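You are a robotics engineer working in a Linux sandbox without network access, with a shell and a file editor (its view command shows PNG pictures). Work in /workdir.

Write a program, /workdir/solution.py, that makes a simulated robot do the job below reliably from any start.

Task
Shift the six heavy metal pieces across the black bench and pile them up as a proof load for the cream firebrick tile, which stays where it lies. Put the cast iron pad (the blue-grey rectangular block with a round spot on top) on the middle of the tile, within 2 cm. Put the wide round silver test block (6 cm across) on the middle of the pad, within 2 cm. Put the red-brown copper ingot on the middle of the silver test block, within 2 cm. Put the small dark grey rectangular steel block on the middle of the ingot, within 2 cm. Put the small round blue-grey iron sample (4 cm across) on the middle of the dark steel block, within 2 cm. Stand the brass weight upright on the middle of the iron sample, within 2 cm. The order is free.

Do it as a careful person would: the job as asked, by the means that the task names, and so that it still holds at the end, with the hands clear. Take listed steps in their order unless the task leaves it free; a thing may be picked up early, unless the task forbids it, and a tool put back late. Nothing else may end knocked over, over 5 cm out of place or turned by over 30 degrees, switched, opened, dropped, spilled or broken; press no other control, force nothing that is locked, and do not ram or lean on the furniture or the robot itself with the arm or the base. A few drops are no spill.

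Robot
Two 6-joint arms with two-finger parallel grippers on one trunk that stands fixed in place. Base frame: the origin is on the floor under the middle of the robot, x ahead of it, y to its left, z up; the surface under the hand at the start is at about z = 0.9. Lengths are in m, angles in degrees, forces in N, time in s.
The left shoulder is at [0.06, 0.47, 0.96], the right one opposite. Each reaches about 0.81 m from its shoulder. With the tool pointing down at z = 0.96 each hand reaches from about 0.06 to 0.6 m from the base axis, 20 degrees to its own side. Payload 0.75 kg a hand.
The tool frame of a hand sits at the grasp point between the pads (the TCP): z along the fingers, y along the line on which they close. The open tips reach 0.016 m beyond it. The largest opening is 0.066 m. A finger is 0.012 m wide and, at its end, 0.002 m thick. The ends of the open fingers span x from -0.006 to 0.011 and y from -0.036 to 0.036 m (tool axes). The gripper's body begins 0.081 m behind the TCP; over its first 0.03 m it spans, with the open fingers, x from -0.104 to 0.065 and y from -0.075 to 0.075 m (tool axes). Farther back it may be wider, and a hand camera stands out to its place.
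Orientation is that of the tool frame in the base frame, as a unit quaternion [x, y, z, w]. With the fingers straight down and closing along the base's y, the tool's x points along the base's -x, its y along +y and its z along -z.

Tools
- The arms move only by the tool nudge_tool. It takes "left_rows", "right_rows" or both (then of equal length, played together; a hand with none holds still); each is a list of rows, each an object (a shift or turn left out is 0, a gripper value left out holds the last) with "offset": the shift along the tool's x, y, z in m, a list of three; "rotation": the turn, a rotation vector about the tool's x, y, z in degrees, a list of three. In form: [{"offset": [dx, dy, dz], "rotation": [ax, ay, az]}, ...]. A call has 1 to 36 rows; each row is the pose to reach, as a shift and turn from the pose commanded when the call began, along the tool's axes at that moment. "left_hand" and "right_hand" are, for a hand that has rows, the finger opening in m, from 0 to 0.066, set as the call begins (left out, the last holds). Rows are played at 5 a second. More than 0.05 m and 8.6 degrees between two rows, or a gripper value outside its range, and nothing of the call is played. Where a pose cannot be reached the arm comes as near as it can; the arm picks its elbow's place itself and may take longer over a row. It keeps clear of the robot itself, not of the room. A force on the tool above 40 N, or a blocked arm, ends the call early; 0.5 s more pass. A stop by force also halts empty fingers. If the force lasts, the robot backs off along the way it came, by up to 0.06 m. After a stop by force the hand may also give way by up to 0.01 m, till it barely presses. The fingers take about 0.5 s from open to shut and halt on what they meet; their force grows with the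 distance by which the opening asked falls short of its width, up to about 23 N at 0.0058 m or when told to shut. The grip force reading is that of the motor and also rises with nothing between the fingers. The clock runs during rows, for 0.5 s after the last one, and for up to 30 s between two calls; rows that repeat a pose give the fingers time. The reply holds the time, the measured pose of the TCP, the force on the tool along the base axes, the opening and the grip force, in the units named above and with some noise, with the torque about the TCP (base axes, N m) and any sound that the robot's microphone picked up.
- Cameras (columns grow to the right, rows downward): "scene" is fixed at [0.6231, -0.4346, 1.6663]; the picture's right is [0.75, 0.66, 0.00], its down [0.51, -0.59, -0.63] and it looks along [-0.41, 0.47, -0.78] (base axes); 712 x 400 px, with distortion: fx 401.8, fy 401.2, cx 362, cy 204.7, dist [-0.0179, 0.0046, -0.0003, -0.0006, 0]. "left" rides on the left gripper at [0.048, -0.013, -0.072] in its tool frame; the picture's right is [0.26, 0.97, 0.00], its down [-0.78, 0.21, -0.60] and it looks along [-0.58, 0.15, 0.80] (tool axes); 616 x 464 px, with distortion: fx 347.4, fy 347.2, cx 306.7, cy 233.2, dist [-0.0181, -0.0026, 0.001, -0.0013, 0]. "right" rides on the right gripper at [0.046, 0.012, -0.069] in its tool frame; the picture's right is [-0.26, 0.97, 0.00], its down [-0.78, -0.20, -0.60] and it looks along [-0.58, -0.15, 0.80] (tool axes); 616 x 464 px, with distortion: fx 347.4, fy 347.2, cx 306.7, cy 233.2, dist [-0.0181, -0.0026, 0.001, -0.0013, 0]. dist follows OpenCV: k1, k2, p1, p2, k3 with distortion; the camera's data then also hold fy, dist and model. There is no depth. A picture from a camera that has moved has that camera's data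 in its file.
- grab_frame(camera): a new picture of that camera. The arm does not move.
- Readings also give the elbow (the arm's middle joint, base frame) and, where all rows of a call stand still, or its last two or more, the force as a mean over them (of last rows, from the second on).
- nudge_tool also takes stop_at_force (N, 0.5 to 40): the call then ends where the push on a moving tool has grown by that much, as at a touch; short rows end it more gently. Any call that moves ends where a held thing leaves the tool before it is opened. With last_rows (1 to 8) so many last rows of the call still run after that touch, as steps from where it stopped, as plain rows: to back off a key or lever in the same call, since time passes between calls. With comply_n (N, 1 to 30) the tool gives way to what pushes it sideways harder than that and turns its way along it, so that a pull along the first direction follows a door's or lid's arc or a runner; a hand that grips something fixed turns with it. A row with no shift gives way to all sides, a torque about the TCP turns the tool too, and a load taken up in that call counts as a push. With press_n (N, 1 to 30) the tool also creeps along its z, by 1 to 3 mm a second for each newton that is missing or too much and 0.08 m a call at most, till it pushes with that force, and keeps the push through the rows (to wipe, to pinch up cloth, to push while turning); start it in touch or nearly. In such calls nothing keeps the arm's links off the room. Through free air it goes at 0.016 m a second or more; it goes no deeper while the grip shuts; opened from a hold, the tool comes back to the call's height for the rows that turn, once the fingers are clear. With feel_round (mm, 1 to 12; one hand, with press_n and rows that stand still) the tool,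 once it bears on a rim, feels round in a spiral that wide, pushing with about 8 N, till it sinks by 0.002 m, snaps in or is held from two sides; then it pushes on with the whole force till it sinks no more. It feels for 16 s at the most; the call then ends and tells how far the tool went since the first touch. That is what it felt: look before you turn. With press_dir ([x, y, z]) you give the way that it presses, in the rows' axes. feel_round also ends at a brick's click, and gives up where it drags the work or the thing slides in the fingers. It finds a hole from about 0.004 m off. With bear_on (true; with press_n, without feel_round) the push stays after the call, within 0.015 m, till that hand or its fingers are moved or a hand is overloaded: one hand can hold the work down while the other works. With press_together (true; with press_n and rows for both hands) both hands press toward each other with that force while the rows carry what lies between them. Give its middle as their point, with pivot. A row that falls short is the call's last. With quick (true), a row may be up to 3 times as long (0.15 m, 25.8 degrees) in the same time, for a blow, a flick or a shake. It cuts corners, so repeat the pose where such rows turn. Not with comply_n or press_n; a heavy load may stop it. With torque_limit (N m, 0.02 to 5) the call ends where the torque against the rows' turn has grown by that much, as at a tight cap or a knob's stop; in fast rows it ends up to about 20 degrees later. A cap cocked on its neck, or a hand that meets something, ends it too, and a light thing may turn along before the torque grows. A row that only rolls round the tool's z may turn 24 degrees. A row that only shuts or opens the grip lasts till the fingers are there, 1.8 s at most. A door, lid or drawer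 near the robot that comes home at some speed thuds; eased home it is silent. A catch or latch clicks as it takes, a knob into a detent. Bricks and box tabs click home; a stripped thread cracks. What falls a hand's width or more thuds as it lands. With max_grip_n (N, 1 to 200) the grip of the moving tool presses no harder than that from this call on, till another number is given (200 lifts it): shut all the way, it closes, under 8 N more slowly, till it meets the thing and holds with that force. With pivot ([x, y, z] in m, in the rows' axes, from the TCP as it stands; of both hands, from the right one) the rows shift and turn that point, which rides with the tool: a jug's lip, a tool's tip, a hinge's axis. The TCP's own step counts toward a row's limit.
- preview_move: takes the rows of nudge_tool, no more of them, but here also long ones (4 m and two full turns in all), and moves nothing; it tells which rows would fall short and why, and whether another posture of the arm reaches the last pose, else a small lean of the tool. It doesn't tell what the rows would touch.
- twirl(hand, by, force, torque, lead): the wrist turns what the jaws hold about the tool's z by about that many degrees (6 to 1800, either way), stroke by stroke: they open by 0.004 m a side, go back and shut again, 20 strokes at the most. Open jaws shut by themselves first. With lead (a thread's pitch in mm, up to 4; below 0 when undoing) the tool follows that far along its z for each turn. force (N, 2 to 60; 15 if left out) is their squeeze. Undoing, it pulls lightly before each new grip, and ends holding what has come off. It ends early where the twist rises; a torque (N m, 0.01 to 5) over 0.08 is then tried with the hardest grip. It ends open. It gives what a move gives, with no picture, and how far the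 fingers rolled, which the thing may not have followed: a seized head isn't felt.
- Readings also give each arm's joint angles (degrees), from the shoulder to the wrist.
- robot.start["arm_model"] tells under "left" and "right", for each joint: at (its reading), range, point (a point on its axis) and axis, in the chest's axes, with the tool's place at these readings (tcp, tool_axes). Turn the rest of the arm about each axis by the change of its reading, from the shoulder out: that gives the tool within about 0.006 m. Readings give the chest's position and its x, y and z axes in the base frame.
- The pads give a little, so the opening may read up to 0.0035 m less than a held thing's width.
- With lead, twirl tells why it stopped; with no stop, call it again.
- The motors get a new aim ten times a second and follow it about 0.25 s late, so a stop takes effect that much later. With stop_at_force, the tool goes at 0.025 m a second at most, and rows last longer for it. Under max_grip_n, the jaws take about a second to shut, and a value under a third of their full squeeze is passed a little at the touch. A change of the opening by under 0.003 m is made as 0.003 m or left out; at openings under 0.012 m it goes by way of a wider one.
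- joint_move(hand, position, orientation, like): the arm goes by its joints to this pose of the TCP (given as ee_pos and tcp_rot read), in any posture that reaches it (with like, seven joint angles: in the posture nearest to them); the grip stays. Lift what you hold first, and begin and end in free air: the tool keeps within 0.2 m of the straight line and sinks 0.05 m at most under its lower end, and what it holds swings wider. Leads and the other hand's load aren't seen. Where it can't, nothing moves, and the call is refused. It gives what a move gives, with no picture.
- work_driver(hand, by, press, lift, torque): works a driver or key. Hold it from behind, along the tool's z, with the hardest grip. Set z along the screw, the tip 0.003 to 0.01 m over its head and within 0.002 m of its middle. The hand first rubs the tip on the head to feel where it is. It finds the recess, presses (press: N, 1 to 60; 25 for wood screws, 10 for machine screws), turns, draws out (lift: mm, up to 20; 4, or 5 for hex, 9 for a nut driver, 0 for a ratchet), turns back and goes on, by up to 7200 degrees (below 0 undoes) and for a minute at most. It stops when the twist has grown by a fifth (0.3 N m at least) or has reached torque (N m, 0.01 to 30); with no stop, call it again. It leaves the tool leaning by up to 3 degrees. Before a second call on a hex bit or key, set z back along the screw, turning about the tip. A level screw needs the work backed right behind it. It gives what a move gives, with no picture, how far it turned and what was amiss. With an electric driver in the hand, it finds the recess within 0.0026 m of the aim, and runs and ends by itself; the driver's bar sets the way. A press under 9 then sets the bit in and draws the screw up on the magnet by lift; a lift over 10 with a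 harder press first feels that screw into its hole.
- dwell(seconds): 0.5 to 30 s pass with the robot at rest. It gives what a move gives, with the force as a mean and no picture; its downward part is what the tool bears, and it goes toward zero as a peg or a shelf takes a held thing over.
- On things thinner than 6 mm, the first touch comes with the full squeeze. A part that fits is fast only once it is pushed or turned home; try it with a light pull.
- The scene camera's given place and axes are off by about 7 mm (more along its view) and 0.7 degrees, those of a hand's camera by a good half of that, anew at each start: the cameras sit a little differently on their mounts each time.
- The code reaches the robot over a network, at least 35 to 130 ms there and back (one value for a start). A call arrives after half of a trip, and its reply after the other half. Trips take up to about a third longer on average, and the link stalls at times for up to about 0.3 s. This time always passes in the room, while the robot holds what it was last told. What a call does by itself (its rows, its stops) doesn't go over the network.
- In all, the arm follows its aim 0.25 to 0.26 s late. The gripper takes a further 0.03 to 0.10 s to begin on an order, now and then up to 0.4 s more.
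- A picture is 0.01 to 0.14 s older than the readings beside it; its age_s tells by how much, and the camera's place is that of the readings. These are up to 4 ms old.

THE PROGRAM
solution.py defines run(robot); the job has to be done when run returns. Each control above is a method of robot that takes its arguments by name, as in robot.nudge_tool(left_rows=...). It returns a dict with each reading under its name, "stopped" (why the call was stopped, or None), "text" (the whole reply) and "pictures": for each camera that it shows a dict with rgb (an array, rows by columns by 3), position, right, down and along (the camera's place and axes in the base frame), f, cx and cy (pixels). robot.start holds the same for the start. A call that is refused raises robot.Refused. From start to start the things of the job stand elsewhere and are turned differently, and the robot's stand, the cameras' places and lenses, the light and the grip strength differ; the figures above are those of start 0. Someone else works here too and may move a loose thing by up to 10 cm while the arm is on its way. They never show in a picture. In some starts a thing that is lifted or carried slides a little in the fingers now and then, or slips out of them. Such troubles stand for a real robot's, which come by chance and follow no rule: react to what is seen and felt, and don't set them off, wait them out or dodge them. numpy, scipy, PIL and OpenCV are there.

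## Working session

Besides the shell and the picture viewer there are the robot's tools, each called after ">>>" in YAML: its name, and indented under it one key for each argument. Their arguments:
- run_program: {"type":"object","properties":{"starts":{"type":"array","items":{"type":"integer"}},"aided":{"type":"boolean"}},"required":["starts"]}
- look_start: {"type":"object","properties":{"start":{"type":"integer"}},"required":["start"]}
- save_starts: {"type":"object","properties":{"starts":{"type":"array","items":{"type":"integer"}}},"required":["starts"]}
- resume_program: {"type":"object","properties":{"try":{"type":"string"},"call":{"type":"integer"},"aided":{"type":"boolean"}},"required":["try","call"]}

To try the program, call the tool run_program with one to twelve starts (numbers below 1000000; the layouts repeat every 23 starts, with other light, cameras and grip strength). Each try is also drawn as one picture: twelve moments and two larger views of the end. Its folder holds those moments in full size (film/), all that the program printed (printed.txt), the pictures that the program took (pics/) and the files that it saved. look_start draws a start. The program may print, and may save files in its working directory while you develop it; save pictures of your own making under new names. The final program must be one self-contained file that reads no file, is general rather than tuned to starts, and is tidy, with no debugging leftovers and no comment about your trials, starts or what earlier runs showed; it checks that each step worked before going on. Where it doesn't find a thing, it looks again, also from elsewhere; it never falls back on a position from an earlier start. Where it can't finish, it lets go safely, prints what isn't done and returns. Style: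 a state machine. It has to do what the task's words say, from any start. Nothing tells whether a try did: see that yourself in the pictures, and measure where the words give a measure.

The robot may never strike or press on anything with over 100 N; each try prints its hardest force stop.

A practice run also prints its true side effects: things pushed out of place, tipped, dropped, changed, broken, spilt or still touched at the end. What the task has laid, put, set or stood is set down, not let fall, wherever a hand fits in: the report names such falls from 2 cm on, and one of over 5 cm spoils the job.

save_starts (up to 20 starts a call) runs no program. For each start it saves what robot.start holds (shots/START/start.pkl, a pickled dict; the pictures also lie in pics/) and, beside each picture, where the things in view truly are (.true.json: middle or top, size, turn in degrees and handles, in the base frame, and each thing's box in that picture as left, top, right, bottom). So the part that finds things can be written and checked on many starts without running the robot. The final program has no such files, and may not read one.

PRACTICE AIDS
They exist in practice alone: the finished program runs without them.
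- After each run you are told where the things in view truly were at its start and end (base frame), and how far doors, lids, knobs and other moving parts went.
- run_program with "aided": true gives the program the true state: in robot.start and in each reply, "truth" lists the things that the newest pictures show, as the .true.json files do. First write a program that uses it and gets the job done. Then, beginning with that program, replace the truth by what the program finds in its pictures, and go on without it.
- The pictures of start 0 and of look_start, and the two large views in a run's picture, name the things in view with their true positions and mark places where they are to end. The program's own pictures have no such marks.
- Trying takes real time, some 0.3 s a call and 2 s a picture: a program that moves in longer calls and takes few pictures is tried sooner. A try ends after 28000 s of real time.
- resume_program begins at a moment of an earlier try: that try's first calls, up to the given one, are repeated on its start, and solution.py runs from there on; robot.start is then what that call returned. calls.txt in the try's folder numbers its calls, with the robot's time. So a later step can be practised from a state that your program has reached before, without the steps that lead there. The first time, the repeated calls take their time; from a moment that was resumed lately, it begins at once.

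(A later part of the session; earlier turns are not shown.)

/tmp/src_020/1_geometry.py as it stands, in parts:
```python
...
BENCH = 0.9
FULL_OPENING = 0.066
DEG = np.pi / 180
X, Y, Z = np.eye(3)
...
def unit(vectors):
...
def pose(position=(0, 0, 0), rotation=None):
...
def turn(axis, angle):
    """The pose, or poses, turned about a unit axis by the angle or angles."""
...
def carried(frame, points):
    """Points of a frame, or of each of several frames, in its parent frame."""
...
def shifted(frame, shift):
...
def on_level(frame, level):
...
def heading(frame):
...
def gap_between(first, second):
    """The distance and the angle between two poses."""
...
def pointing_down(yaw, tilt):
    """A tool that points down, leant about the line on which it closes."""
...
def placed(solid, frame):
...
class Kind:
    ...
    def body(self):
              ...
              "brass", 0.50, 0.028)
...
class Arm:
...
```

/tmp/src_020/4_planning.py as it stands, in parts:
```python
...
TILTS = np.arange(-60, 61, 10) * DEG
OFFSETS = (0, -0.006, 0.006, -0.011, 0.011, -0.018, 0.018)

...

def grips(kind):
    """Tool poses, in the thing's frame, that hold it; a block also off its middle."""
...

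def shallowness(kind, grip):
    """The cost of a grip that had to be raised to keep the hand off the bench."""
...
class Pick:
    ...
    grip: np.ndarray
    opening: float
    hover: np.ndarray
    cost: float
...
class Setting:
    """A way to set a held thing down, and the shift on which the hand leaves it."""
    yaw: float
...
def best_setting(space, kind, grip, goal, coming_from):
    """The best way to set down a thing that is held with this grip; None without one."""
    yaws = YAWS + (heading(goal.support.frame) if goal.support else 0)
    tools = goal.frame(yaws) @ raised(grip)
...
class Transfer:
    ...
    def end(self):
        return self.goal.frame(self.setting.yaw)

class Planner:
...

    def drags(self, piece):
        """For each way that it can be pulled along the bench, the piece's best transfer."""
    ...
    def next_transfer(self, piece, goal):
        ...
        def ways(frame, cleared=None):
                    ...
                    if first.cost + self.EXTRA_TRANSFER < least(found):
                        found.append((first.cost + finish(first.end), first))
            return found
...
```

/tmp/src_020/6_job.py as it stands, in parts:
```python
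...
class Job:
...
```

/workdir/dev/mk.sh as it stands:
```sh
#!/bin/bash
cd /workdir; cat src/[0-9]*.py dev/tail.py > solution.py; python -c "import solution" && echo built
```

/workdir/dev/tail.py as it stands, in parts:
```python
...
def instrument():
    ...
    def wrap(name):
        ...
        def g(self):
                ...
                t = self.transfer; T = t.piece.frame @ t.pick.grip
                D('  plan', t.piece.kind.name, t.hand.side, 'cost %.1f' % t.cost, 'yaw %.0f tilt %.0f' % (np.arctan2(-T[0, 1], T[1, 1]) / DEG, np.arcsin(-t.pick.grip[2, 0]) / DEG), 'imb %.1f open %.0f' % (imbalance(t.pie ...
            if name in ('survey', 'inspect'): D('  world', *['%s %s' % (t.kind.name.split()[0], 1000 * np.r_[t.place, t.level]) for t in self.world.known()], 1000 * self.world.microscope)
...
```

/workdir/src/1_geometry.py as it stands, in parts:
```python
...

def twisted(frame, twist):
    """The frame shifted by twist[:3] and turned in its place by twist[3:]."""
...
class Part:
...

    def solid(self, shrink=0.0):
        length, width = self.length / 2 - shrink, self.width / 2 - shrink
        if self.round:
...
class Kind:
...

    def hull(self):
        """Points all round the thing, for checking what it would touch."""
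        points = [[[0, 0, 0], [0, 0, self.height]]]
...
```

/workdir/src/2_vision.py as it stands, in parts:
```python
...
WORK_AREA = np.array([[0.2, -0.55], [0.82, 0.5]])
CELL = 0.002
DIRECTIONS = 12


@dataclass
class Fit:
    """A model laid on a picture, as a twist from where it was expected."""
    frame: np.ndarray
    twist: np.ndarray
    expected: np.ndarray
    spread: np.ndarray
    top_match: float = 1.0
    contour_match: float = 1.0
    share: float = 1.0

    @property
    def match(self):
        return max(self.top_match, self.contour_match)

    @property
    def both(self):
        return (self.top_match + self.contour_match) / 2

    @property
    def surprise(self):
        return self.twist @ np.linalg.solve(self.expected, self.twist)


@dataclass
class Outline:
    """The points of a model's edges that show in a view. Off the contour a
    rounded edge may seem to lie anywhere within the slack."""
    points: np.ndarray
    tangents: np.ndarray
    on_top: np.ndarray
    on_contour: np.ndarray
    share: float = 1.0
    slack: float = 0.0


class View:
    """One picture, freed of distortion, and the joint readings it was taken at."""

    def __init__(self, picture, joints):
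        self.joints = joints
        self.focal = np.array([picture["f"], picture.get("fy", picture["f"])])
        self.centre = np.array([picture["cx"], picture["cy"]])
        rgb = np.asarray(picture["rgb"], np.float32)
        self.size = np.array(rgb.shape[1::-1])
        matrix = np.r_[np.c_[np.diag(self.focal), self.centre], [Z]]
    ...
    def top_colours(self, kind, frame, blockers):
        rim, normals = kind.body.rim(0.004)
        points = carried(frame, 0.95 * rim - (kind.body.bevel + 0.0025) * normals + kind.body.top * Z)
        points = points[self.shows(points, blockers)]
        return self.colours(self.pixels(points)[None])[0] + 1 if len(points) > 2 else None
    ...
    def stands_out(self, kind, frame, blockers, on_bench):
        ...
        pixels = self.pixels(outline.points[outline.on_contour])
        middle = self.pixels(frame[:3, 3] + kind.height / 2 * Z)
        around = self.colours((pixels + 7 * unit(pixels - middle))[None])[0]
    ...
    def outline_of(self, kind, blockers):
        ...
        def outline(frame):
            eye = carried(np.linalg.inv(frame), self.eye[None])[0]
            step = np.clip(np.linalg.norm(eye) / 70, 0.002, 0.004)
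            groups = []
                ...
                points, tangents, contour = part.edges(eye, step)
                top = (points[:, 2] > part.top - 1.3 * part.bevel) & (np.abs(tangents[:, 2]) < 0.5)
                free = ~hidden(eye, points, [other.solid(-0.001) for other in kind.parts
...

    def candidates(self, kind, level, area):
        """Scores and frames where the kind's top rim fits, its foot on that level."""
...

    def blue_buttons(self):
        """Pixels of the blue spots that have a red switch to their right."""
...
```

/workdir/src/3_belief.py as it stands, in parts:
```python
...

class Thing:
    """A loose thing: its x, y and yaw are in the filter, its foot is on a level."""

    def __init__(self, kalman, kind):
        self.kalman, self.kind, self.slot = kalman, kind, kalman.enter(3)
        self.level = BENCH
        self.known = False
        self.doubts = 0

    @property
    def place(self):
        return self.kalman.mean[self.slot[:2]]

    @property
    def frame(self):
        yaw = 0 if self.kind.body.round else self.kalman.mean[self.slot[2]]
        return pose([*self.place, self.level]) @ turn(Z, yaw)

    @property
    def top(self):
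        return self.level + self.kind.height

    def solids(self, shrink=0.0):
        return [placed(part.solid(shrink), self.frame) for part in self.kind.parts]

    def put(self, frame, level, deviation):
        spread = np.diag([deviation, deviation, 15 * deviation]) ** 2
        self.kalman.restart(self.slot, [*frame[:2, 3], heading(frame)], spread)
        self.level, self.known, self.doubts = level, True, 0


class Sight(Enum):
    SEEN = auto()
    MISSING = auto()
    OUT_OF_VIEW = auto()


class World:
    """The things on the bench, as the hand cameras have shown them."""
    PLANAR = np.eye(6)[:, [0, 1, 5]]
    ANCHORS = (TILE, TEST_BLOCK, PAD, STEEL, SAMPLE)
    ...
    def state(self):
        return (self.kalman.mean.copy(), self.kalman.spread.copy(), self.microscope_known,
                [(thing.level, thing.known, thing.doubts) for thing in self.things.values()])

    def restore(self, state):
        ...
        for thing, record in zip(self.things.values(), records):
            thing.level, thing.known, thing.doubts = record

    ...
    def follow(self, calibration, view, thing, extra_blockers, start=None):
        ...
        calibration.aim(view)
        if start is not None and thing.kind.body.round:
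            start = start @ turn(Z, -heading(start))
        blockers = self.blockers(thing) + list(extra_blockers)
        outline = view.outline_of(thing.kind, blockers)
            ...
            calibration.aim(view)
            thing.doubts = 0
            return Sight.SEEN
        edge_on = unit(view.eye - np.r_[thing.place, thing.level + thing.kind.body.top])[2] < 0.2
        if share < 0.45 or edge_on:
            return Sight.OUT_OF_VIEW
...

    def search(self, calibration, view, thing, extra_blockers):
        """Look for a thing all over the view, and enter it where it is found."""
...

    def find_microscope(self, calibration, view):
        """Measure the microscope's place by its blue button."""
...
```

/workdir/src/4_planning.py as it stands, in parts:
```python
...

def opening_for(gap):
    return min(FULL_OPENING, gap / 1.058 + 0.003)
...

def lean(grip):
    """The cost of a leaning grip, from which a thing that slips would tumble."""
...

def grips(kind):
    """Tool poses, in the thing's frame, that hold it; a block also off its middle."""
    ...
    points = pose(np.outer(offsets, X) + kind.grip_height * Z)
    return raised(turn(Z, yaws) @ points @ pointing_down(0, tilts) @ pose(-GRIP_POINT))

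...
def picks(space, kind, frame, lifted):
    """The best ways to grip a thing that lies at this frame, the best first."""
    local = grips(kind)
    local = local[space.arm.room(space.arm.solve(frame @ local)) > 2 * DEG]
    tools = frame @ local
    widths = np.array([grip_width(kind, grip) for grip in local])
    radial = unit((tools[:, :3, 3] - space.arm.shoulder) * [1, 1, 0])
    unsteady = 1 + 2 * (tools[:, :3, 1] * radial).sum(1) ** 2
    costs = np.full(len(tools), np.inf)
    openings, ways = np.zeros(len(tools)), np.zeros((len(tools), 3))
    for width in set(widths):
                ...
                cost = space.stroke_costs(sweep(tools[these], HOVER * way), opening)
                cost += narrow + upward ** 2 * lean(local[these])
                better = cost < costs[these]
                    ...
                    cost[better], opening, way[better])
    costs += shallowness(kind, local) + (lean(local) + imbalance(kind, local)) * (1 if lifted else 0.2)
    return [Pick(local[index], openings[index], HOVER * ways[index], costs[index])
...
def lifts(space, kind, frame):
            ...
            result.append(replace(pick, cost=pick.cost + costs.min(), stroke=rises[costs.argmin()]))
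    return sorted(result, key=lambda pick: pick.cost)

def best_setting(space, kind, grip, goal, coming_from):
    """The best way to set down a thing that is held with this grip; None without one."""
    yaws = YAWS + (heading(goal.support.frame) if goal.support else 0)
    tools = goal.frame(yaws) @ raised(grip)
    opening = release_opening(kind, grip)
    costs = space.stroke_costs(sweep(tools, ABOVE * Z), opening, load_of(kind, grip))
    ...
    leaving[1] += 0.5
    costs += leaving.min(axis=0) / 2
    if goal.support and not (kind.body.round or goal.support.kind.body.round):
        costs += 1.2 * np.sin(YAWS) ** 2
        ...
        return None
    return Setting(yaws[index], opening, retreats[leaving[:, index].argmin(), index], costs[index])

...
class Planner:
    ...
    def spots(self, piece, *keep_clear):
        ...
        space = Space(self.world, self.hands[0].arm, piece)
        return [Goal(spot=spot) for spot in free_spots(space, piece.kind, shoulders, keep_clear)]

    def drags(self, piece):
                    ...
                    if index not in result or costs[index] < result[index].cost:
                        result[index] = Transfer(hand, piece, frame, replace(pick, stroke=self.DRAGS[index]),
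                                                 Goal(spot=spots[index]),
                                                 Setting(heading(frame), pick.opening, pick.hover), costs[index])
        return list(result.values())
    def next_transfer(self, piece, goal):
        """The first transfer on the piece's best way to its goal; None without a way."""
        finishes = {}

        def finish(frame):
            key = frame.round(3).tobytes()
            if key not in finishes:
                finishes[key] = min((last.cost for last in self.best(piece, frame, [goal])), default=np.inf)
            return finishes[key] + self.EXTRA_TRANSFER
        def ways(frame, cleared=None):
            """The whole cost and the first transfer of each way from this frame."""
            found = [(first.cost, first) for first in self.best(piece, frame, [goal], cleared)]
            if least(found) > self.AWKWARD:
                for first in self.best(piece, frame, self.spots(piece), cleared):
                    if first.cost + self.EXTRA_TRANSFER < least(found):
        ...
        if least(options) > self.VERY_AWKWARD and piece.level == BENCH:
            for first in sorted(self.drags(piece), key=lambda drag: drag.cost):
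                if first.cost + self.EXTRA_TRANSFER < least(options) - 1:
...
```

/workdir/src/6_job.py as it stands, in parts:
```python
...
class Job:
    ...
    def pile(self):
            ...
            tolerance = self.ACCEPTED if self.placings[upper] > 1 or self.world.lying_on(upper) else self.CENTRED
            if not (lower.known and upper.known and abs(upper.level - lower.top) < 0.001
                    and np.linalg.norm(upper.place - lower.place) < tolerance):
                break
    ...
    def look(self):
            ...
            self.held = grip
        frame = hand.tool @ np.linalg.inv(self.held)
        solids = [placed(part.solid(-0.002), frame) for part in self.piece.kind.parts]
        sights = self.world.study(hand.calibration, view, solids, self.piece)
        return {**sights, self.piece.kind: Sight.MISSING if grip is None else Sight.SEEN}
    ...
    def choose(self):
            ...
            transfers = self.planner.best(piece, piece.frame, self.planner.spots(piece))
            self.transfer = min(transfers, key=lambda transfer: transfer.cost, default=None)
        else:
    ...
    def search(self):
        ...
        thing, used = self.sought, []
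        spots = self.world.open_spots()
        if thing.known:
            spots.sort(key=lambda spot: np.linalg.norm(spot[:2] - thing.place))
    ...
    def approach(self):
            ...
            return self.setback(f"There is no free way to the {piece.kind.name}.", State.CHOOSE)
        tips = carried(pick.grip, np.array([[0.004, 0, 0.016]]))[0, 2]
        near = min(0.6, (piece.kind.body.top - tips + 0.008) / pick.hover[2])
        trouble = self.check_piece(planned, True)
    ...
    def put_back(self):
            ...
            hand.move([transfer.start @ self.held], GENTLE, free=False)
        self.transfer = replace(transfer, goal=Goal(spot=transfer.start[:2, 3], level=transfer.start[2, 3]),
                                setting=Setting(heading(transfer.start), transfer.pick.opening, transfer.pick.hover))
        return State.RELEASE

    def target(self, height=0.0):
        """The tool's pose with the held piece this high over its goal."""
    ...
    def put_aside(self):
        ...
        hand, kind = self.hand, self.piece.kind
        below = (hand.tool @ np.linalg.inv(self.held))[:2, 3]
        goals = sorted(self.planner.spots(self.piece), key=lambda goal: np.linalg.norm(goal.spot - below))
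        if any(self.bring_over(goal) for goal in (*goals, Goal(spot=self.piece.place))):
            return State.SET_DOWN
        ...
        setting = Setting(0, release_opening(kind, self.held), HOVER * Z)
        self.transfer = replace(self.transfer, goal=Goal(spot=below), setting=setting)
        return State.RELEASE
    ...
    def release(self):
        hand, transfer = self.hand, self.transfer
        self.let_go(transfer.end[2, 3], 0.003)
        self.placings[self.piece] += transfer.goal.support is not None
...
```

```bash
cd /workdir && python - <<'E'
exec(open('dev/ed.py').read())
# ---- geometry
sub(G,'''    def hull(self):
''','''    @property
    def middle(self):
        return self.body.top / 2 * Z

    def half_height(self, frame):
        """How far the body reaches above and below its middle."""
        return np.linalg.norm(frame[2, :3] * self.body.size) / 2

    def at_rest(self, frame):
        """The frame turned on to the nearest face, or the round side, and laid on the origin."""
        up = frame[2, :3]
        sides = [unit(up * [1, 1, 0])] if self.body.round else [X, -X, Y, -Y]
        face = max([Z, -Z, *sides], key=lambda face: face @ up)
        axis = unit(np.cross(frame[:3, :3] @ face, Z))
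        level = turn(axis, np.arccos(min(face @ up, 1))) @ pose(rotation=frame[:3, :3])
        return on_level(level, self.half_height(level) - face @ self.middle)

    def tumbles(self):
        """The frames in which it may lie when it has tipped over, its middle above the origin.
        Upside down it counts as tipped only if that looks different."""
        yaws = np.arange(0, 360 if self.body.round else 180, 10) * DEG
        turns = [*turn(Z, yaws) @ turn(X, -90 * DEG), *[turn(X, np.pi)] * (self.body.taper > 0)]
        return np.array([on_level(turned, self.half_height(turned)) @ pose(-self.middle) for turned in turns])

    def top_points(self, frame):
        """Points on the side of the body that faces up."""
        if upright(frame):
            rim, normals = self.body.rim(0.004)
            return 0.95 * rim - (self.body.bevel + 0.0025) * normals + self.body.top * Z
        up, grid = frame[2, :3], 0.2 * self.body.size * list(product((-1, 0, 1), repeat=3))
        return self.middle + grid + np.outer(self.half_height(frame) - grid @ up, up)

    def hull(self):
''')
sub(G,'''    def solid(self, shrink=0.0):
''','''    @property
    def size(self):
        return np.array([self.length, self.width, self.top - self.bottom])

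    def solid(self, shrink=0.0):
''')
sub(G,'''def twisted(frame''','''def upright(frame):
    return frame[2, 2] > 0.9


def twisted(frame''')
# ---- vision
sub(V,'''        rim, normals = kind.body.rim(0.004)
        points = carried(frame, 0.95 * rim - (kind.body.bevel + 0.0025) * normals + kind.body.top * Z)
''','''        points = carried(frame, kind.top_points(frame))
''')
sub(V,"self.pixels(frame[:3, 3] + kind.height / 2 * Z)","self.pixels(carried(frame, kind.height / 2 * Z[None]))")
sub(V,'''            eye = carried(np.linalg.inv(frame), self.eye[None])[0]
''','''            eye, up = carried(np.linalg.inv(frame), self.eye[None])[0], frame[2, :3]
''')
sub(V,"top = (points[:, 2] > part.top - 1.3 * part.bevel) & (np.abs(tangents[:, 2]) < 0.5)",
 "top = ((points - (part.bottom + part.top) / 2 * Z) @ up > 0) & (np.abs(tangents @ up) < 0.7)")
cut(V,"    def candidates(self","    def blue_buttons",'''    def edge_maps(self, origin, shape, height):
        """The edges drawn on a level grid at that height, one map for each direction."""
        pixels, along, strength = self.edge_points()
        points = self.at_height(pixels, height)[:, :2]
        along = self.at_height(pixels + along, height)[:, :2] - points
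        cells = np.round((points - origin) / CELL).astype(int)
        inside = ((cells >= 0) & (cells < shape)).all(1)
        sector = np.arctan2(along[inside, 1], along[inside, 0]) / np.pi * DIRECTIONS
        maps = np.zeros((DIRECTIONS, *shape), np.float32)
        for nearest in (np.floor(sector), np.ceil(sector)):
            np.maximum.at(maps, (nearest.astype(int) % DIRECTIONS, *cells[inside].T), strength[inside])
        grid = np.stack([*np.indices(shape), np.zeros(shape)], -1) * CELL + [*origin, height]
        unseen = 0.3 * ~self.shows(grid)
        return [np.maximum(cv2.GaussianBlur(cv2.dilate(layer, np.ones((3, 3))), (0, 0), 0.7), unseen)
                .astype(np.float32) for layer in maps]

    def matches(self, kind, templates, height, area):
        """Scores and frames where the kind seems to lie in the area. A template is a frame
        at the origin, with the points and directions of its edges, drawn at that height."""
        margin = int(max(np.abs(points[:, :2]).max() for _, points, _ in templates) / CELL) + 1
        shape = np.round((area[1] - area[0]) / CELL).astype(int)
        maps = self.edge_maps(area[0] - margin * CELL, shape + 2 * margin, height)
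        scores = np.zeros((len(templates), *shape), np.float32)
        for score, (_, points, along) in zip(scores, templates):
            offsets = np.round(points[:, :2] / CELL).astype(int) + margin
            sectors = np.round(np.arctan2(along[:, 1], along[:, 0]) / np.pi * DIRECTIONS).astype(int)
            for (row, column), sector in zip(offsets, sectors % DIRECTIONS):
                score += maps[sector][row:row + shape[0], column:column + shape[1]]
            score /= len(points)
        best, found = scores.max(0), []
        for cell in np.argwhere((best >= cv2.dilate(best, np.ones((7, 7)))) & (best > 0.5)):
            frame = pose([*(area[0] + cell * CELL), 0]) @ templates[scores[:, cell[0], cell[1]].argmax()][0]
            if self.has_colour(kind, frame):
                found.append((float(best[cell[0], cell[1]]), frame))
        return found

    def candidates(self, kind, level, area):
        """Scores and frames where the kind's top rim fits, its foot on that level."""
        rim, normals = kind.body.rim((kind.body.length + kind.body.width) / 16)
        turns = 1 if kind.body.round else int(np.pi * kind.body.length / 0.008)
        templates = [(on_level(turned, level), carried(turned, rim), carried(turned, np.cross(Z, normals)))
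                     for turned in turn(Z, np.arange(turns) * np.pi / turns)]
        return self.matches(kind, templates, level + kind.body.top, area)

    def tipped_candidates(self, kind, level, area):
        """Scores and frames where the kind's contour fits if it has tipped over.
        That contour depends on the line of sight, so the area is taken in patches."""
        outline, height = self.outline_of(kind, ()), level + kind.body.width / 2
        counts = np.ceil((area[1] - area[0]) / PATCH)
        size, found = (area[1] - area[0]) / counts, []
        for index in np.ndindex(*counts.astype(int)):
            corner = area[0] + size * index
            centre, templates = np.r_[corner + size / 2, 0], []
            for frame in shifted(kind.tumbles(), level * Z) if self.shows(centre[None] + height * Z) else ():
                shown = outline(shifted(frame, centre))
                if shown.share > 0.6:
                    points, ahead = (self.at_height(self.pixels(shown.points + step * shown.tangents), height)
                                     [shown.on_contour][::2] for step in (0, 1e-4))
                    templates.append((frame, points - centre, ahead - points))
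            if templates:
                found += self.matches(kind, templates, height, np.array([corner, corner + size]))
        return found

''')
sub(V,"CELL = 0.002\n","CELL, PATCH = 0.002, 0.06\n")
# ---- belief
cut(B,"class Thing:","class Sight",'''class Thing:
    """A loose thing. It rests on a level, in a posture; its x, its y and how far
    it is turned from that posture are in the filter."""

    def __init__(self, kalman, kind):
        self.kalman, self.kind, self.slot = kalman, kind, kalman.enter(3)
        self.level, self.posture = BENCH, np.eye(4)
        self.known = self.may_be_tipped = False
        self.doubts = 0

    @property
    def place(self):
        return self.kalman.mean[self.slot[:2]]

    @property
    def frame(self):
        alike_all_round = self.kind.body.round and abs(self.posture[2, 2]) > 0.9
        yaw = 0 if alike_all_round else self.kalman.mean[self.slot[2]]
        return pose([*self.place, self.level]) @ turn(Z, yaw) @ self.posture

    @property
    def body_top(self):
        return self.level + 2 * self.kind.half_height(self.posture)

    @property
    def top(self):
        return self.level + self.kind.height if upright(self.posture) else self.body_top

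    def solids(self, shrink=0.0):
        return [placed(part.solid(shrink), self.frame) for part in self.kind.parts]

    def nearest_alike(self, frame):
        """Of the frames that look the same as this one, the nearest to the thing's."""
        angle = heading(np.linalg.inv(frame) @ self.frame)
        return frame @ turn(Z, angle if self.kind.body.round else np.pi * round(angle / np.pi))

    def put(self, frame, level, deviation):
        spread = np.diag([deviation, deviation, 15 * deviation]) ** 2
        self.kalman.restart(self.slot, [*frame[:2, 3], 0], spread)
        self.level, self.posture = level, self.kind.at_rest(frame)
        self.known, self.doubts = True, 0


''')
sub(B,"[(thing.level, thing.known, thing.doubts) for","[(thing.level, thing.posture, thing.known, thing.doubts) for")
sub(B,"thing.level, thing.known, thing.doubts = record","thing.level, thing.posture, thing.known, thing.doubts = record")
sub(B,'''        if start is not None and thing.kind.body.round:
            start = start @ turn(Z, -heading(start))
''','')
sub(B,'''            thing.doubts = 0
            return Sight.SEEN
        edge_on = unit(view.eye - np.r_[thing.place, thing.level + thing.kind.body.top])[2] < 0.2''','''            thing.doubts = 0
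            thing.may_be_tipped &= start is not None or not upright(thing.posture)
            return Sight.SEEN
        edge_on = unit(view.eye - np.r_[thing.place, thing.body_top])[2] < 0.2''')
cut(B,"    def search(self, calibration","    def find_microscope",'''    def guesses(self, view, thing, unsure):
        """The levels and frames at which the thing most likely lies in the view."""
        result = []
        for candidates in (view.candidates, view.tipped_candidates)[:1 + thing.may_be_tipped]:
            found = []
            for level, area in self.supports(thing)[:1 if unsure else None]:
                for height in level + np.arange(-0.03, 0.031, 0.012) if unsure else (level,):
                    if view.eye[2] > height + thing.kind.body.top + 0.015:
                        found += [(score, level, start) for score, start in candidates(thing.kind, height, area)]
            result += [entry[1:] for entry in sorted(found, key=lambda entry: -entry[0])[:8]]
        return result

    def search(self, calibration, view, thing, extra_blockers):
        """Look for a thing all over the view, and enter it where it is found."""
        kind = thing.kind
        calibration.aim(view)
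        unsure = self.unsure(calibration, view)
        if unsure and kind not in self.ANCHORS[:None if thing.known else 3]:
            return False
        blockers = self.blockers(thing) + list(extra_blockers)
        outline = view.outline_of(kind, blockers)
        best, best_merit = None, 0.0
        for level, start in self.guesses(view, thing, unsure):
            frame = pose([*start[:2, 3], level]) @ kind.at_rest(start)
            expected = self.expectation(calibration, view, thing, frame, True)[1]
            reach = int(np.clip((3.0 if unsure else 1.5) / np.linalg.norm(start[:3, 3] - view.eye), 5, 16))
            fit = view.fit(outline, frame, expected, start, reach)
            if fit is None or fit.match < 0.82 or fit.surprise > (16 if unsure else 25):
                continue
            if unsure:
                sound = fit.both > 0.8 and fit.share > 0.85
            else:
                sound = (fit.both > 0.72 and fit.share > 0.58 and np.trace(fit.spread[:2, :2]) < 0.006 ** 2
                         and not self.clashes(thing, on_level(fit.frame, frame[2, 3])))
            merit = fit.both + fit.share / 4 - fit.surprise / 200
            if (sound and merit > best_merit and view.has_colour(kind, fit.frame, blockers)
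                    and view.stands_out(kind, fit.frame, blockers, level == BENCH)):
                best, best_merit = (level, thing.nearest_alike(fit.frame)), merit
        if best is None:
            return False
        level, frame = best
        if thing.known and level == thing.level:
            if self.follow(calibration, view, thing, extra_blockers, frame) is Sight.SEEN:
                return True
            if unsure:
                return False
        for rider in self.lying_on(thing) if thing.known else ():
            rider.put(frame @ np.linalg.inv(thing.frame) @ rider.frame, rider.level + level - thing.level, 0.005)
        thing.put(frame, level, 0.03)
        return self.follow(calibration, view, thing, extra_blockers, frame) is Sight.SEEN

''')
# ---- planning
cut(P,"def lean(grip):","def grips(kind)",'''def lean(tools):
    """The cost of a leaning hand, from which a thing that slips would tumble."""
    return (np.arccos(np.clip(-tools[..., 2, 2], -1, 1)) / (25 * DEG)) ** 2


def raised(tools, level, most=np.inf):
    """The tool poses so much higher that the hand stays off that level."""
    spheres = hand_spheres(FULL_OPENING)
    clearances = np.where(spheres[:, 2] > -0.03, TIP_CLEARANCE, BODY_CLEARANCE)
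    lowest = (carried(tools, spheres[:, :3])[..., 2] - spheres[:, 3] - clearances).min(axis=1)
    return shifted(tools, np.outer(np.clip(level - lowest, 0, most), Z))


''')
sub(P,"pointing_down(0, tilts) @ pose(-GRIP_POINT))","pointing_down(0, tilts) @ pose(-GRIP_POINT), 0)")
cut(P,'''@dataclass
class Goal:''','''@dataclass
class Pick''','''@dataclass
class Goal:
    """Where a piece is to go: on the middle of another thing, or to a frame on a level."""
    support: Thing = None
    base: np.ndarray = None
    base_level: float = BENCH

    @property
    def level(self):
        return self.support.top if self.support else self.base_level

    def frame(self, yaw):
        """The piece's frame there, turned about its own axis."""
        return (on_level(self.support.frame, self.level) if self.support else self.base) @ turn(Z, yaw)


''')
sub(P,'''    """The best ways to grip a thing that lies at this frame, the best first."""
    local = grips(kind)
    local = local[space.arm.room(space.arm.solve(frame @ local)) > 2 * DEG]
    tools = frame @ local
''','''    """The best ways to grip a thing that lies at this frame, the best first.
    One that has tipped over may also be taken from the side of its foot."""
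    local = grips(kind)
    flaws = np.tile(shallowness(kind, local), 2)
    local = np.r_[local, pose(kind.height * Z) @ turn(X, np.pi) @ local]
    tools = frame @ local
    able = (tools[:, 2, 2] < -0.45) & (space.arm.room(space.arm.solve(tools)) > 2 * DEG)
    local, tools, flaws = local[able], tools[able], flaws[able]
''')
sub(P,"upward ** 2 * lean(local[these])","upward ** 2 * lean(tools[these])")
sub(P,"costs += shallowness(kind, local) + (lean(local) + imbalance","costs += flaws + (lean(tools) + imbalance")
sub(P,'''    yaws = YAWS + (heading(goal.support.frame) if goal.support else 0)
    tools = goal.frame(yaws) @ raised(grip)
''','''    tools = raised(goal.frame(YAWS) @ grip, goal.level, TIP_CLEARANCE)
''')
sub(P,"    costs += leaving.min(axis=0) / 2\n","    costs += leaving.min(axis=0) / 2 + lean(tools) - lean(tools).min()\n")
sub(P,"Setting(yaws[index], opening","Setting(YAWS[index], opening")
sub(P,"        return [Goal(spot=spot) for spot in free_spots(space, piece.kind, shoulders, keep_clear)]\n",
'''        return [Goal(base=pose([*spot, BENCH])) for spot in free_spots(space, piece.kind, shoulders, keep_clear)]

    def stops(self, piece):
        """The goals at which a piece may be gripped anew. A round one that has tipped over
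        is laid on its side there, as one transfer can't turn it by more than a quarter."""
        if upright(piece.frame):
            return self.spots(piece)
        sides = piece.kind.tumbles()[:36:3] if piece.kind.body.round else ()
        return [Goal(base=spot.base @ side) for spot, side in product(self.spots(piece)[:2], sides)]
''')
sub(P,'''                        result[index] = Transfer(hand, piece, frame, replace(pick, stroke=self.DRAGS[index]),
                                                 Goal(spot=spots[index]),
                                                 Setting(heading(frame), pick.opening, pick.hover), costs[index])''',
'''                        stroke = self.DRAGS[index]
                        result[index] = Transfer(hand, piece, frame, replace(pick, stroke=stroke),
                                                 Goal(base=shifted(frame, stroke)),
                                                 Setting(0, pick.opening, pick.hover), costs[index])''')
sub(P,'''        """The first transfer on the piece's best way to its goal; None without a way."""
        finishes = {}
''','''        """The first transfer on the piece's best way to its goal; None without a way.
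        A piece that has tipped over is first stood on the bench."""
        goals = [goal] if upright(piece.frame) else self.spots(piece)[:3]
        finishes = {}
''')
sub(P,"self.best(piece, frame, [goal])), default","self.best(piece, frame, goals)), default")
sub(P,"self.best(piece, frame, [goal], cleared)]","self.best(piece, frame, goals, cleared)]")
sub(P,"for first in self.best(piece, frame, self.spots(piece), cleared):","for first in sorted(self.best(piece, frame, self.stops(piece), cleared), key=by_cost):")
sub(P,"sorted(self.drags(piece), key=lambda drag: drag.cost)","sorted(self.drags(piece), key=by_cost)")
sub(P,"sorted(result, key=lambda pick: pick.cost)","sorted(result, key=by_cost)")
sub(P,"def opening_for(gap)","def by_cost(option):\n    return option.cost\n\n\ndef opening_for(gap)")
# ---- job
sub(J,"key=lambda transfer: transfer.cost","key=by_cost")
sub(J,"if not (lower.known and upper.known and abs(upper.level - lower.top) < 0.001\n","if not (lower.known and upper.known and upright(upper.frame) and abs(upper.level - lower.top) < 0.001\n")
sub(J,'''        spots = self.world.open_spots()
''','''        thing.may_be_tipped = thing.kind in PILE[1:]
        spots = self.world.open_spots()
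''')
sub(J,'''        tips = carried(pick.grip, np.array([[0.004, 0, 0.016]]))[0, 2]
        near = min(0.6, (piece.kind.body.top - tips + 0.008) / pick.hover[2])''','''        tips = carried(planned @ pick.grip, np.array([[0.004, 0, 0.016]]))[0, 2]
        near = min(0.6, (piece.body_top - tips + 0.008) / pick.hover[2])''')
sub(J,'''goal=Goal(spot=transfer.start[:2, 3], level=transfer.start[2, 3]),
                                setting=Setting(heading(transfer.start), transfer.pick.opening, transfer.pick.hover))''',
'''goal=self.origin(),
                                setting=Setting(0, transfer.pick.opening, transfer.pick.hover))''')
sub(J,'''    def target(self, height=0.0):''','''    def origin(self):
        """Where the held piece has come from."""
        return Goal(base=self.transfer.start, base_level=self.piece.level)

    def target(self, height=0.0):''')
sub(J,'''        below = (hand.tool @ np.linalg.inv(self.held))[:2, 3]
        goals = sorted(self.planner.spots(self.piece), key=lambda goal: np.linalg.norm(goal.spot - below))
        if any(self.bring_over(goal) for goal in (*goals, Goal(spot=self.piece.place))):''','''        frame = hand.tool @ np.linalg.inv(self.held)
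        goals = sorted(self.planner.spots(self.piece), key=lambda goal: gap_between(goal.base, frame)[0])
        if any(self.bring_over(goal) for goal in (*goals, self.origin())):''')
sub(J,"goal=Goal(spot=below), setting","goal=Goal(base=frame), setting")
sub(J,"self.let_go(transfer.end[2, 3], 0.003)","self.let_go(transfer.goal.level, 0.003)")
sub('dev/tail.py',"else 1000 * t.goal.spot)","else 1000 * t.goal.base[:2, 3], '' if upright(t.start) and upright(t.end) else 'TIPPED %s -> %s lean %.0f %.0f.' % (t.start[:3, 2].round(2), t.end[:3, 2].round(2), np.arccos(-T[2, 2]) / DEG, np.arccos(-(t.end @ t.pick.grip)[2, 2]) / DEG))")
E
bash dev/mk.sh; cat dev/t8.py; ls dev
```

```text
built
exec(open('dev/ld.py').read())
class FH:
    def __init__(s,side,arm): s.side=side;s.arm=arm;s.parked=False
def mk(s):
    st=pickle.load(open(f'shots/{s}/start.pkl','rb'));th={}
    for k in(s,s+23):
        if k<40: th.update(truth(k))
    w=World()
    if 'microscope lamp knob' in th: o=np.array(th['microscope lamp knob']['centre'][:2])+[.011,-.05]
    else: o=np.array(th['focus knob']['centre'][:2])+[-.07,.1]
    w.kalman.mean[w.microscope_slot]=o;w.microscope_known=True
    for nm,k in TN.items():
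        if nm in th: w.things[k].put(pose(th[nm]['centre'])@turn(Z,th[nm]['yaw']*DEG),BENCH,0.001)
    return st,w,{h:Arm(st['arm_model'][h],np.array(st['chest position'])) for h in('right','left')}
def desc(T): return 'y%.0f t%.0f'%(np.arctan2(-T[0,1],T[1,1])/DEG,np.arcsin(-T[2,0])/DEG)
def slant(g): return np.arccos(np.clip(-g[2,2],-1,1))
if __name__=='__main__':
  only=[a for a in sys.argv[1:] if not a.isdigit()]
  for s in [int(a) for a in sys.argv[1:] if a.isdigit()]:
    st,w,arms=mk(s);o='%2d'%s;t0=time.time();pl=Planner(w,[FH(h,a) for h,a in arms.items()])
    for sup,k in zip(PILE,PILE[1:]):
        if only and k.name.split()[-1][:3] not in only and k.name[:3] not in only: g=Goal(w.things[sup]).frame(0);w.things[k].put(g,g[2,3],.001);continue
        t=w.things[k];goal=Goal(w.things[sup])
        for it in range(5):
            tr=pl.next_transfer(t,goal) if t.known else None
            if tr is None: o+=' | %s NONE'%k.name;t.put(goal.frame(0),goal.support.top,.001);break
            p=tr.pick;kk=tr.piece.kind;sp=Space(w,tr.hand.arm);rest=pose((.235,1.06*tr.hand.arm.shoulder[1],1.15))@pointing_down(0,0)
            T=tr.piece.frame@p.grip
            r1=sp.route(rest,shifted(T,p.hover),p.opening)
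            r2=tr.dragged or Space(w,tr.hand.arm,tr.piece).route(shifted(T,p.stroke),shifted(tr.end@p.grip,.04*Z),opening_for(grip_width(kk,p.grip)),load_of(kk,p.grip))
            o+=(' | ' if it==0 else ' ')+'%s %s %.1f'%(kk.name.split()[-1][:3] if kk is not STEEL else 'ste',tr.hand.side[0],tr.cost)
            if slant(p.grip)>15*DEG: o+=' t%.0f'%(slant(p.grip)/DEG)
            if imbalance(kk,p.grip)>.5: o+=' i%.0f'%imbalance(kk,p.grip)
            b=tr.hand.arm.solve(np.array([T,shifted(T,p.hover),tr.end@p.grip]))[:,2].min()/DEG
            if b<57: o+=' B%.0f'%b
            gs=[-sum(tr.hand.arm.torques(tr.hand.arm.solve(x),kk.mass))[1] for x in(T,tr.end@p.grip)]
            if max(gs)>10: o+=' G%.1f/%.1f'%tuple(gs)
            if r1 is None: o+=' NOROUTE1'
            if r2 is None: o+=' NOROUTE2'
            f=tr.end;tr.piece.put(f,f[2,3],.001)
            for h in pl.hands: h.parked=h is not tr.hand
            if tr.goal.support: break
            o+=' DRAG%s>'%(1000*p.stroke[:2]).round() if tr.dragged else ' >'
    print(o,'%.0fs'%(time.time()-t0),flush=True)
a1.py
a2.py
a3.py
a4.py
base.py
c5.pkl
c6.pkl
c_004_start0.png
c_004_start4.png
c_004_start6.png
cal1.pkl
cal1.py
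cal2.py
cal3.py
col.py
cr2.py
crops.py
e1.py
ed.py
ex1.py
ex2.py
ex3.py
ex4.py
f0.pkl
fing.py
fing2.py
fp.png
fr.pkl
fr.py
fs.py
fs2.py
fs3.py
geo.py
gr.py
hf.py
l5.py
l6.py
lag.py
lag2.py
lag3.py
lagfit.py
ld.py
m1.png
m2.png
miss.png
miss.py
miss2.py
mk.sh
mksnap.py
mont.py
ms1.pkl
ms2.pkl
p1.py
pics.py
plot.py
prof.py
q1.py
q2.py
rp.py
slips.py
sm.py
sn.py
st.pkl
t1.py
t2.py
t3.pkl
t3.py
t3b.py
t4.py
t5.py
t6.py
t7.py
t8.py
t9.py
tab.py
tab.txt
tail.py
tour.py
tri.py
tri2.py
vis0.py
xp.py
```

```bash
cd /workdir && cat > dev/tp.py <<'E'
# planner on tipped pieces: python dev/tp.py name layouts...
__name__='x';exec(open('dev/t8.py').read())
kind={'sam':SAMPLE,'wei':WEIGHT,'ste':STEEL,'tes':TEST_BLOCK}[sys.argv[1]]
for s in map(int,sys.argv[2:]):
  rng=np.random.default_rng(s)
  for rep in range(2):
    st,w,arms=mk(s);pl=Planner(w,[FH(h,a) for h,a in arms.items()]);t0=time.time()
    for sup,k in zip(PILE,PILE[1:PILE.index(kind)]): g=Goal(w.things[sup]);w.things[k].put(g.frame(0),g.level,.001)
    t=w.things[kind];goal=Goal(w.things[PILE[PILE.index(kind)-1]]);T=kind.tumbles()
    for _ in range(200):
        i=len(T)-1 if kind is SAMPLE and rep else rng.integers(len(T));f=pose([*(t.place+rng.normal(0,.025,2)),BENCH])@T[i]
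        if Space(w,arms['left'],t).gaps(carried(f,kind.hull()))[1:].min()>0.003 and f[0,3]>w.bench_area()[0,0]+.02: break
    t.put(f,BENCH,.001);o='%2d (%3.0f,%4.0f) top %4.0f%s:'%(s,*(1000*(t.place-w.microscope[:2])),np.arctan2(f[1,2],f[0,2])/DEG,' inv' if f[2,2]<-.5 else '')
    for it in range(6):
        tr=pl.next_transfer(t,goal)
        if tr is None: o+=' NONE';break
        p=tr.pick;kk=tr.piece.kind;T0=tr.start@p.grip;T1=tr.end@p.grip;rest=pose((.235,1.06*tr.hand.arm.shoulder[1],1.15))@pointing_down(0,0)
        r1=Space(w,tr.hand.arm).route(rest,shifted(T0,p.hover),p.opening)
        r2=tr.dragged or Space(w,tr.hand.arm,tr.piece).route(shifted(T0,p.stroke),shifted(T1,ABOVE*Z),opening_for(grip_width(kk,p.grip)),load_of(kk,p.grip))
        e=tr.end;o+=' | %s%s %.1f l%.0f/%.0f c%.0f/%.0f %s'%('' if kk is kind else kk.name[:6]+' ',tr.hand.side[0],tr.cost,slant(T0)/DEG,slant(T1)/DEG,np.arcsin(T0[2,1])/DEG,np.arcsin(T1[2,1])/DEG,'DRAG' if tr.dragged else 'up' if upright(e) else 'top%.0f'%(np.arctan2(e[1,2],e[0,2])/DEG))
        if r1 is None: o+=' NOROUTE1'
        if r2 is None: o+=' NOROUTE2'
        tr.piece.put(e,tr.goal.level,.001)
        if upright(t.frame): break
    print(o,'%.0fs'%(time.time()-t0),flush=True)
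E
sed -i 's/f=tr.end;tr.piece.put(f,f\[2,3\],.001)/f=tr.end;tr.piece.put(f,tr.goal.level,.001)/' dev/t8.py
export OMP_NUM_THREADS=1 OPENBLAS_NUM_THREADS=1; (python dev/tp.py sam 0 1 2 3 4 5 6 7 > /tmp/a.txt 2>&1 & python dev/tp.py wei 0 1 2 3 4 5 6 7 > /tmp/b.txt 2>&1; wait); cat /tmp/a.txt /tmp/b.txt
```

```text
 0 (-71, 145) top  -30: | l 4.8 l42/42 c-15/-15 DRAG | l 12.9 l30/41 c0/-30 top-120 | r 4.6 l42/50 c15/0 up 18s
 0 (-86, 143) top  -90 inv: NONE 20s
 1 (-12, 127) top -100: NONE 0s
 1 (-67, 133) top  -90 inv: NONE 37s
 2 (-95,  46) top  -10: | l 7.5 l40/42 c0/-15 top-90 NOROUTE2 | l 4.6 l42/42 c-15/-15 DRAG | l 3.7 l52/52 c15/15 DRAG | r 3.8 l42/50 c15/0 up 20s
 2 (-69,  50) top  -90 inv: | l 7.0 l40/52 c0/15 top-90 | l 4.6 l42/42 c-15/-15 DRAG | l 3.7 l52/52 c15/15 DRAG | r 3.8 l42/50 c15/0 up 53s
 3 (-98,  36) top   -0: | l 7.3 l40/42 c0/-15 top-90 NOROUTE2 | l 6.2 l42/42 c-15/-15 DRAG | r 6.9 l42/50 c15/0 up 13s
 3 (-77,  37) top  -90 inv: | l 6.8 l40/52 c0/15 top-90 | l 6.2 l42/42 c-15/-15 DRAG | r 6.9 l42/50 c15/0 up 37s
 4 (-82,  95) top  -10: NONE 8s
 4 (-53,  11) top  -90 inv: NONE 43s
 5 (-95, 132) top  -30: | l 11.3 l42/48 c-15/-30 top-120 NOROUTE2 | r 5.0 l42/50 c15/0 up 5s
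 5 (-43, 162) top  -90 inv: | l 13.4 l50/48 c-0/-30 top-120 | r 5.0 l42/50 c15/0 up 21s
 6 (-37,  13) top -110: | r 26.1 l42/50 c-15/0 up 1s
 6 (-87,  93) top  -90 inv: NONE 16s
 7 (-89, 135) top   70: | l 3.0 l42/50 c-15/0 up 0s
 7 (-59, 138) top  -90 inv: NONE 32s
 0 (168,-199) top   30: | r 1.4 l42/42 c15/15 DRAG | r 7.0 l40/42 c0/-15 top90 | l 3.9 l33/60 c-15/0 up 24s
 0 (179,-203) top  -50: NONE 0s
 1 (121,-217) top -100: | r 1.4 l30/60 c-0/0 up 0s
 1 ( 64,-202) top  -90: | r 1.4 l30/60 c-0/0 up 0s
 2 (155,-387) top   30: | r 5.6 l40/42 c0/-15 top90 | l 2.9 l33/60 c-15/0 up 8s
 2 (145,-322) top  180: | r 3.1 l40/50 c-0/0 up 1s
 3 ( 58,-286) top   20: | r 8.5 l42/42 c15/-15 top90 | l 2.9 l33/60 c-15/0 up 8s
 3 (137,-319) top  120: | r 3.9 l33/60 c-15/0 up 1s
 4 (123,-223) top  -10: NONE 4s
 4 (153,-326) top   60: NONE 17s
 5 (114,-212) top  -30: | r 14.6 l42/42 c15/-15 top90 | l 2.9 l33/60 c-15/0 up 4s
 5 (156,-191) top   10: | r 1.9 l42/42 c15/15 DRAG | r 8.4 l40/42 c0/-15 top90 | l 2.9 l33/60 c-15/0 up 17s
 6 (215,-328) top -110: | r 3.8 l42/50 c15/0 up 1s
 6 (157,-238) top  -80: | r 11.2 l42/42 c15/15 DRAG | r 1.8 l33/60 c15/0 up 2s
 7 ( 60,-198) top   70: NONE 8s
 7 ( 24,-168) top  -50: | r 1.8 l33/60 c15/0 up 0s
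```

```bash
cd /workdir && python - <<'E'
exec(open('dev/ed.py').read())
sub(G,'''def twisted(frame''','''def flat(frame):
    """Whether the frame is upright or upside down."""
    return abs(frame[2, 2]) > 0.9


def twisted(frame''')
sub(G,'''    def half_height(self''','''    @property
    def flip(self):
        """The pose that turns it upside down in its place."""
        return pose(self.height * Z) @ turn(X, np.pi)

    def half_height(self''')
cut(G,'''        yaws = np.arange(0, 360 if self.body.round''','''    def top_points''','''        on_side = on_level(turn(X, -90 * DEG), self.body.width / 2) @ pose(-self.middle)
        frames = turn(Z, np.arange(0, 360 if self.body.round else 180, 10) * DEG) @ on_side
        return np.r_[frames, [self.flip]] if self.body.taper else frames

''')
sub(B,'''        alike_all_round = self.kind.body.round and abs(self.posture[2, 2]) > 0.9
        yaw = 0 if alike_all_round else self.kalman.mean[self.slot[2]]''','''        yaw = 0 if self.kind.body.round and flat(self.posture) else self.kalman.mean[self.slot[2]]''')
cut(P,"def grips(kind):","def shallowness",'''def grips(kind, tilts):
    """Tool poses, in the thing's frame, that hold it; a block also off its middle."""
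    body = kind.body
    if body.round:
        choices = product(YAWS, [0], tilts)
    else:
        choices = [(yaw + half_turn, offset, tilt)
                   for yaw, width, span in ((0, body.width, body.length), (np.pi / 2, body.length, body.width))
                   for offset in OFFSETS if width < 0.06 and abs(offset) < span / 2 - 0.006
                   for half_turn, tilt in product((0, np.pi), tilts)]
    yaws, offsets, tilts = np.array(list(choices)).T
    points = pose(np.outer(offsets, X) + kind.grip_height * Z)
    return turn(Z, yaws) @ points @ pointing_down(0, tilts) @ pose(-GRIP_POINT)


''')
sub(P,"OFFSETS = (","SIDEWAYS = np.outer([-1, 1], np.arange(70, 111, 10)).ravel() * DEG\nOFFSETS = (")
cut(P,'''    """The best ways to grip a thing that lies at this frame''','''    tools = frame @ local
    able''','''    """The best ways to grip a thing that lies at this frame, the best first.
    One that has tipped over may also be taken from its foot or from its side."""
    from_top, from_side = raised(grips(kind, TILTS), 0), grips(kind, SIDEWAYS)
    local = np.r_[from_top, kind.flip @ from_top, from_side]
    flaws = np.r_[np.tile(shallowness(kind, from_top), 2), np.zeros(len(from_side))]
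''')
cut(P,'''    def frame(self, yaw):''','''@dataclass
class Pick''','''    @property
    def frame(self):
        if self.support is None:
            return self.base
        return pose([*self.support.place, self.level]) @ turn(Z, heading(self.support.frame))


''')
cut(P,'''    """A way to set a held thing down, and''','''    opening: float
    retreat''','''    """A way to set a held thing down: its frame in that of the goal, and how the hand leaves it."""
    turned: np.ndarray
''')
sub(P,'''    tools = raised(goal.frame(YAWS) @ grip, goal.level, TIP_CLEARANCE)
''','''    turns = turn(Z, YAWS)
    if upright(goal.frame) and grip[2, 2] > 0 and kind is not WEIGHT:
        turns = turns @ kind.flip
    tools = raised(goal.frame @ turns @ grip, goal.level, TIP_CLEARANCE)
''')
sub(P,'''    """The best way to set down a thing that is held with this grip; None without one."""''','''    """The best way to set down a thing that is held with this grip; None without one.
    Held from its foot, any piece but the weight may as well go upside down."""''')
sub(P,"Setting(YAWS[index], opening","Setting(turns[index], opening")
sub(P,"return self.goal.frame(self.setting.yaw)","return self.goal.frame @ self.setting.turned")
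sub(P,"Setting(0, pick.opening, pick.hover)","Setting(np.eye(4), pick.opening, pick.hover)")
sub(J,"Setting(0, ","Setting(np.eye(4), ",2)
cut(P,'''        """The goals at which a piece may be gripped anew.''','''    def drags''','''        """The goals at which a piece may be gripped anew. A round one that lies
        on its side may be laid there so that it points another way."""
        if flat(piece.frame):
            return self.spots(piece)
        sides = piece.kind.tumbles()[:36:3] if piece.kind.body.round else ()
        return [Goal(base=spot.base @ side) for spot, side in product(self.spots(piece)[:2], sides)]

''')
sub(P,"A piece that has tipped over is first stood on the bench.","A piece that lies on its side is first stood on the bench.")
sub(P,"goals = [goal] if upright(piece.frame) else","goals = [goal] if flat(piece.frame) else")
sub(P,"finish(first.end), first)","finish(first.goal.frame if piece.kind.body.round else first.end), first)")
sub(J,"upright(upper.frame)","flat(upper.frame)")
sub('dev/tp.py',"g.frame(0)","g.frame");sub('dev/tp.py',"'up' if upright(e)","'flat' if flat(e)");sub('dev/tp.py',"if upright(t.frame): break","if flat(t.frame): break")
sub('dev/tp.py',"i=len(T)-1 if kind is SAMPLE and rep else rng.integers(len(T))","i=rng.integers(len(T))")
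sub('dev/t8.py',".frame(0)",".frame",0)
E
grep -n "first.goal.frame" src/4_planning.py
```

```text
477:                        found.append((first.cost + finish(first.goal.frame if piece.kind.body.round else first.end), first))
```

```bash
cd /workdir && python - <<'E'
exec(open('dev/ed.py').read())
sub(P,"finish(first.goal.frame if piece.kind.body.round else first.end), first)","finish(first.end), first)")
E
export OMP_NUM_THREADS=1 OPENBLAS_NUM_THREADS=1; (python dev/tp.py sam 0 1 2 3 4 5 6 7 > /tmp/a.txt 2>&1 & python dev/tp.py wei 0 1 2 3 4 5 6 7 > /tmp/b.txt 2>&1; wait); cat /tmp/a.txt /tmp/b.txt
```

```text
 0 (-71, 145) top  -30: | l 1.9 l18/10 c-15/-0 top-0 | l 3.4 l40/50 c-0/0 flat 21s
 0 (-86,  60) top -170: | l 3.3 l40/50 c-0/0 flat 7s
 1 (-12, 127) top -100: NONE 1s
 1 (-67, 142) top  -90: | l 2.9 l42/50 c-15/0 flat 1s
 2 (-95,  46) top  -10: | l 3.4 l40/50 c0/-0 flat 5s
 2 (-92,  53) top -160: | l 3.2 l40/50 c-0/0 flat 7s
 3 (-98,  36) top   -0: | l 3.3 l40/50 c0/-0 flat 6s
 3 (-79,  28) top   80: | l 6.4 l42/50 c15/-0 flat 24s
 4 (-82,  95) top  -10: | l 3.9 l40/50 c0/-0 flat 2s
 4 (-56,   3) top   70: | l 7.0 l42/50 c15/-0 flat 7s
 5 (-95, 132) top  -30: | l 3.9 l42/50 c-15/0 flat 5s
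 5 (-59, 116) top -170: | l 3.3 l40/50 c-0/0 flat 5s
 6 (-37,  13) top -110: | r 26.1 l42/50 c-15/0 flat 11s
 6 (-89, 102) top  -80: | l 3.6 l42/50 c-15/0 flat 4s
 7 (-89, 135) top   70: | l 3.0 l42/50 c-15/0 flat 1s
 7 (-83, 185) top -170: | l 4.6 l42/50 c-15/0 flat 4s
 0 (168,-199) top   30: | r 1.4 l42/42 c15/15 DRAG | r 7.0 l40/42 c0/-15 top90 | l 3.9 l33/60 c-15/0 flat 41s
 0 (179,-203) top  -50: NONE 0s
 1 (121,-217) top -100: | r 1.4 l30/60 c-0/0 flat 1s
 1 ( 64,-202) top  -90: | r 1.4 l30/60 c-0/0 flat 1s
 2 (155,-387) top   30: | r 1.6 l20/25 c-0/-15 top90 | l 3.1 l33/60 c-15/0 flat 16s
 2 (145,-322) top  180: | r 3.1 l40/50 c-0/0 flat 4s
 3 ( 58,-286) top   20: | r 2.2 l20/25 c-0/-15 top90 | l 3.1 l33/60 c-15/0 flat 35s
 3 (137,-319) top  120: | r 3.9 l33/60 c-15/0 flat 5s
 4 (123,-223) top  -10: | r 4.5 l42/42 c15/15 DRAG | r 1.6 l25/25 c15/-15 top90 | l 3.1 l33/60 c-15/0 flat 32s
 4 (153,-326) top   60: | r 2.4 l25/25 c-15/-15 top90 | l 3.1 l33/60 c-15/0 flat 29s
 5 (114,-212) top  -30: | r 6.5 l25/25 c15/-15 top90 | l 2.9 l33/60 c-15/0 flat 13s
 5 (156,-191) top   10: | r 2.2 l42/42 c15/15 DRAG | r 2.6 l25/25 c15/-15 top90 | l 2.9 l33/60 c-15/0 flat 37s
 6 (215,-328) top -110: | r 3.8 l42/50 c15/0 flat 1s
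 6 (157,-238) top  -80: | r 11.2 l42/42 c15/15 DRAG | r 1.8 l33/60 c15/0 flat 3s
 7 ( 60,-198) top   70: | r 0.4 l33/33 c-15/-15 DRAG | r 0.1 l10/10 c-0/-0 DRAG | r 0.0 l0/0 c-0/-0 DRAG | r 3.8 l30/60 c-0/0 flat 87s
 7 ( 24,-168) top  -50: | r 1.8 l33/60 c15/0 flat 0s
```

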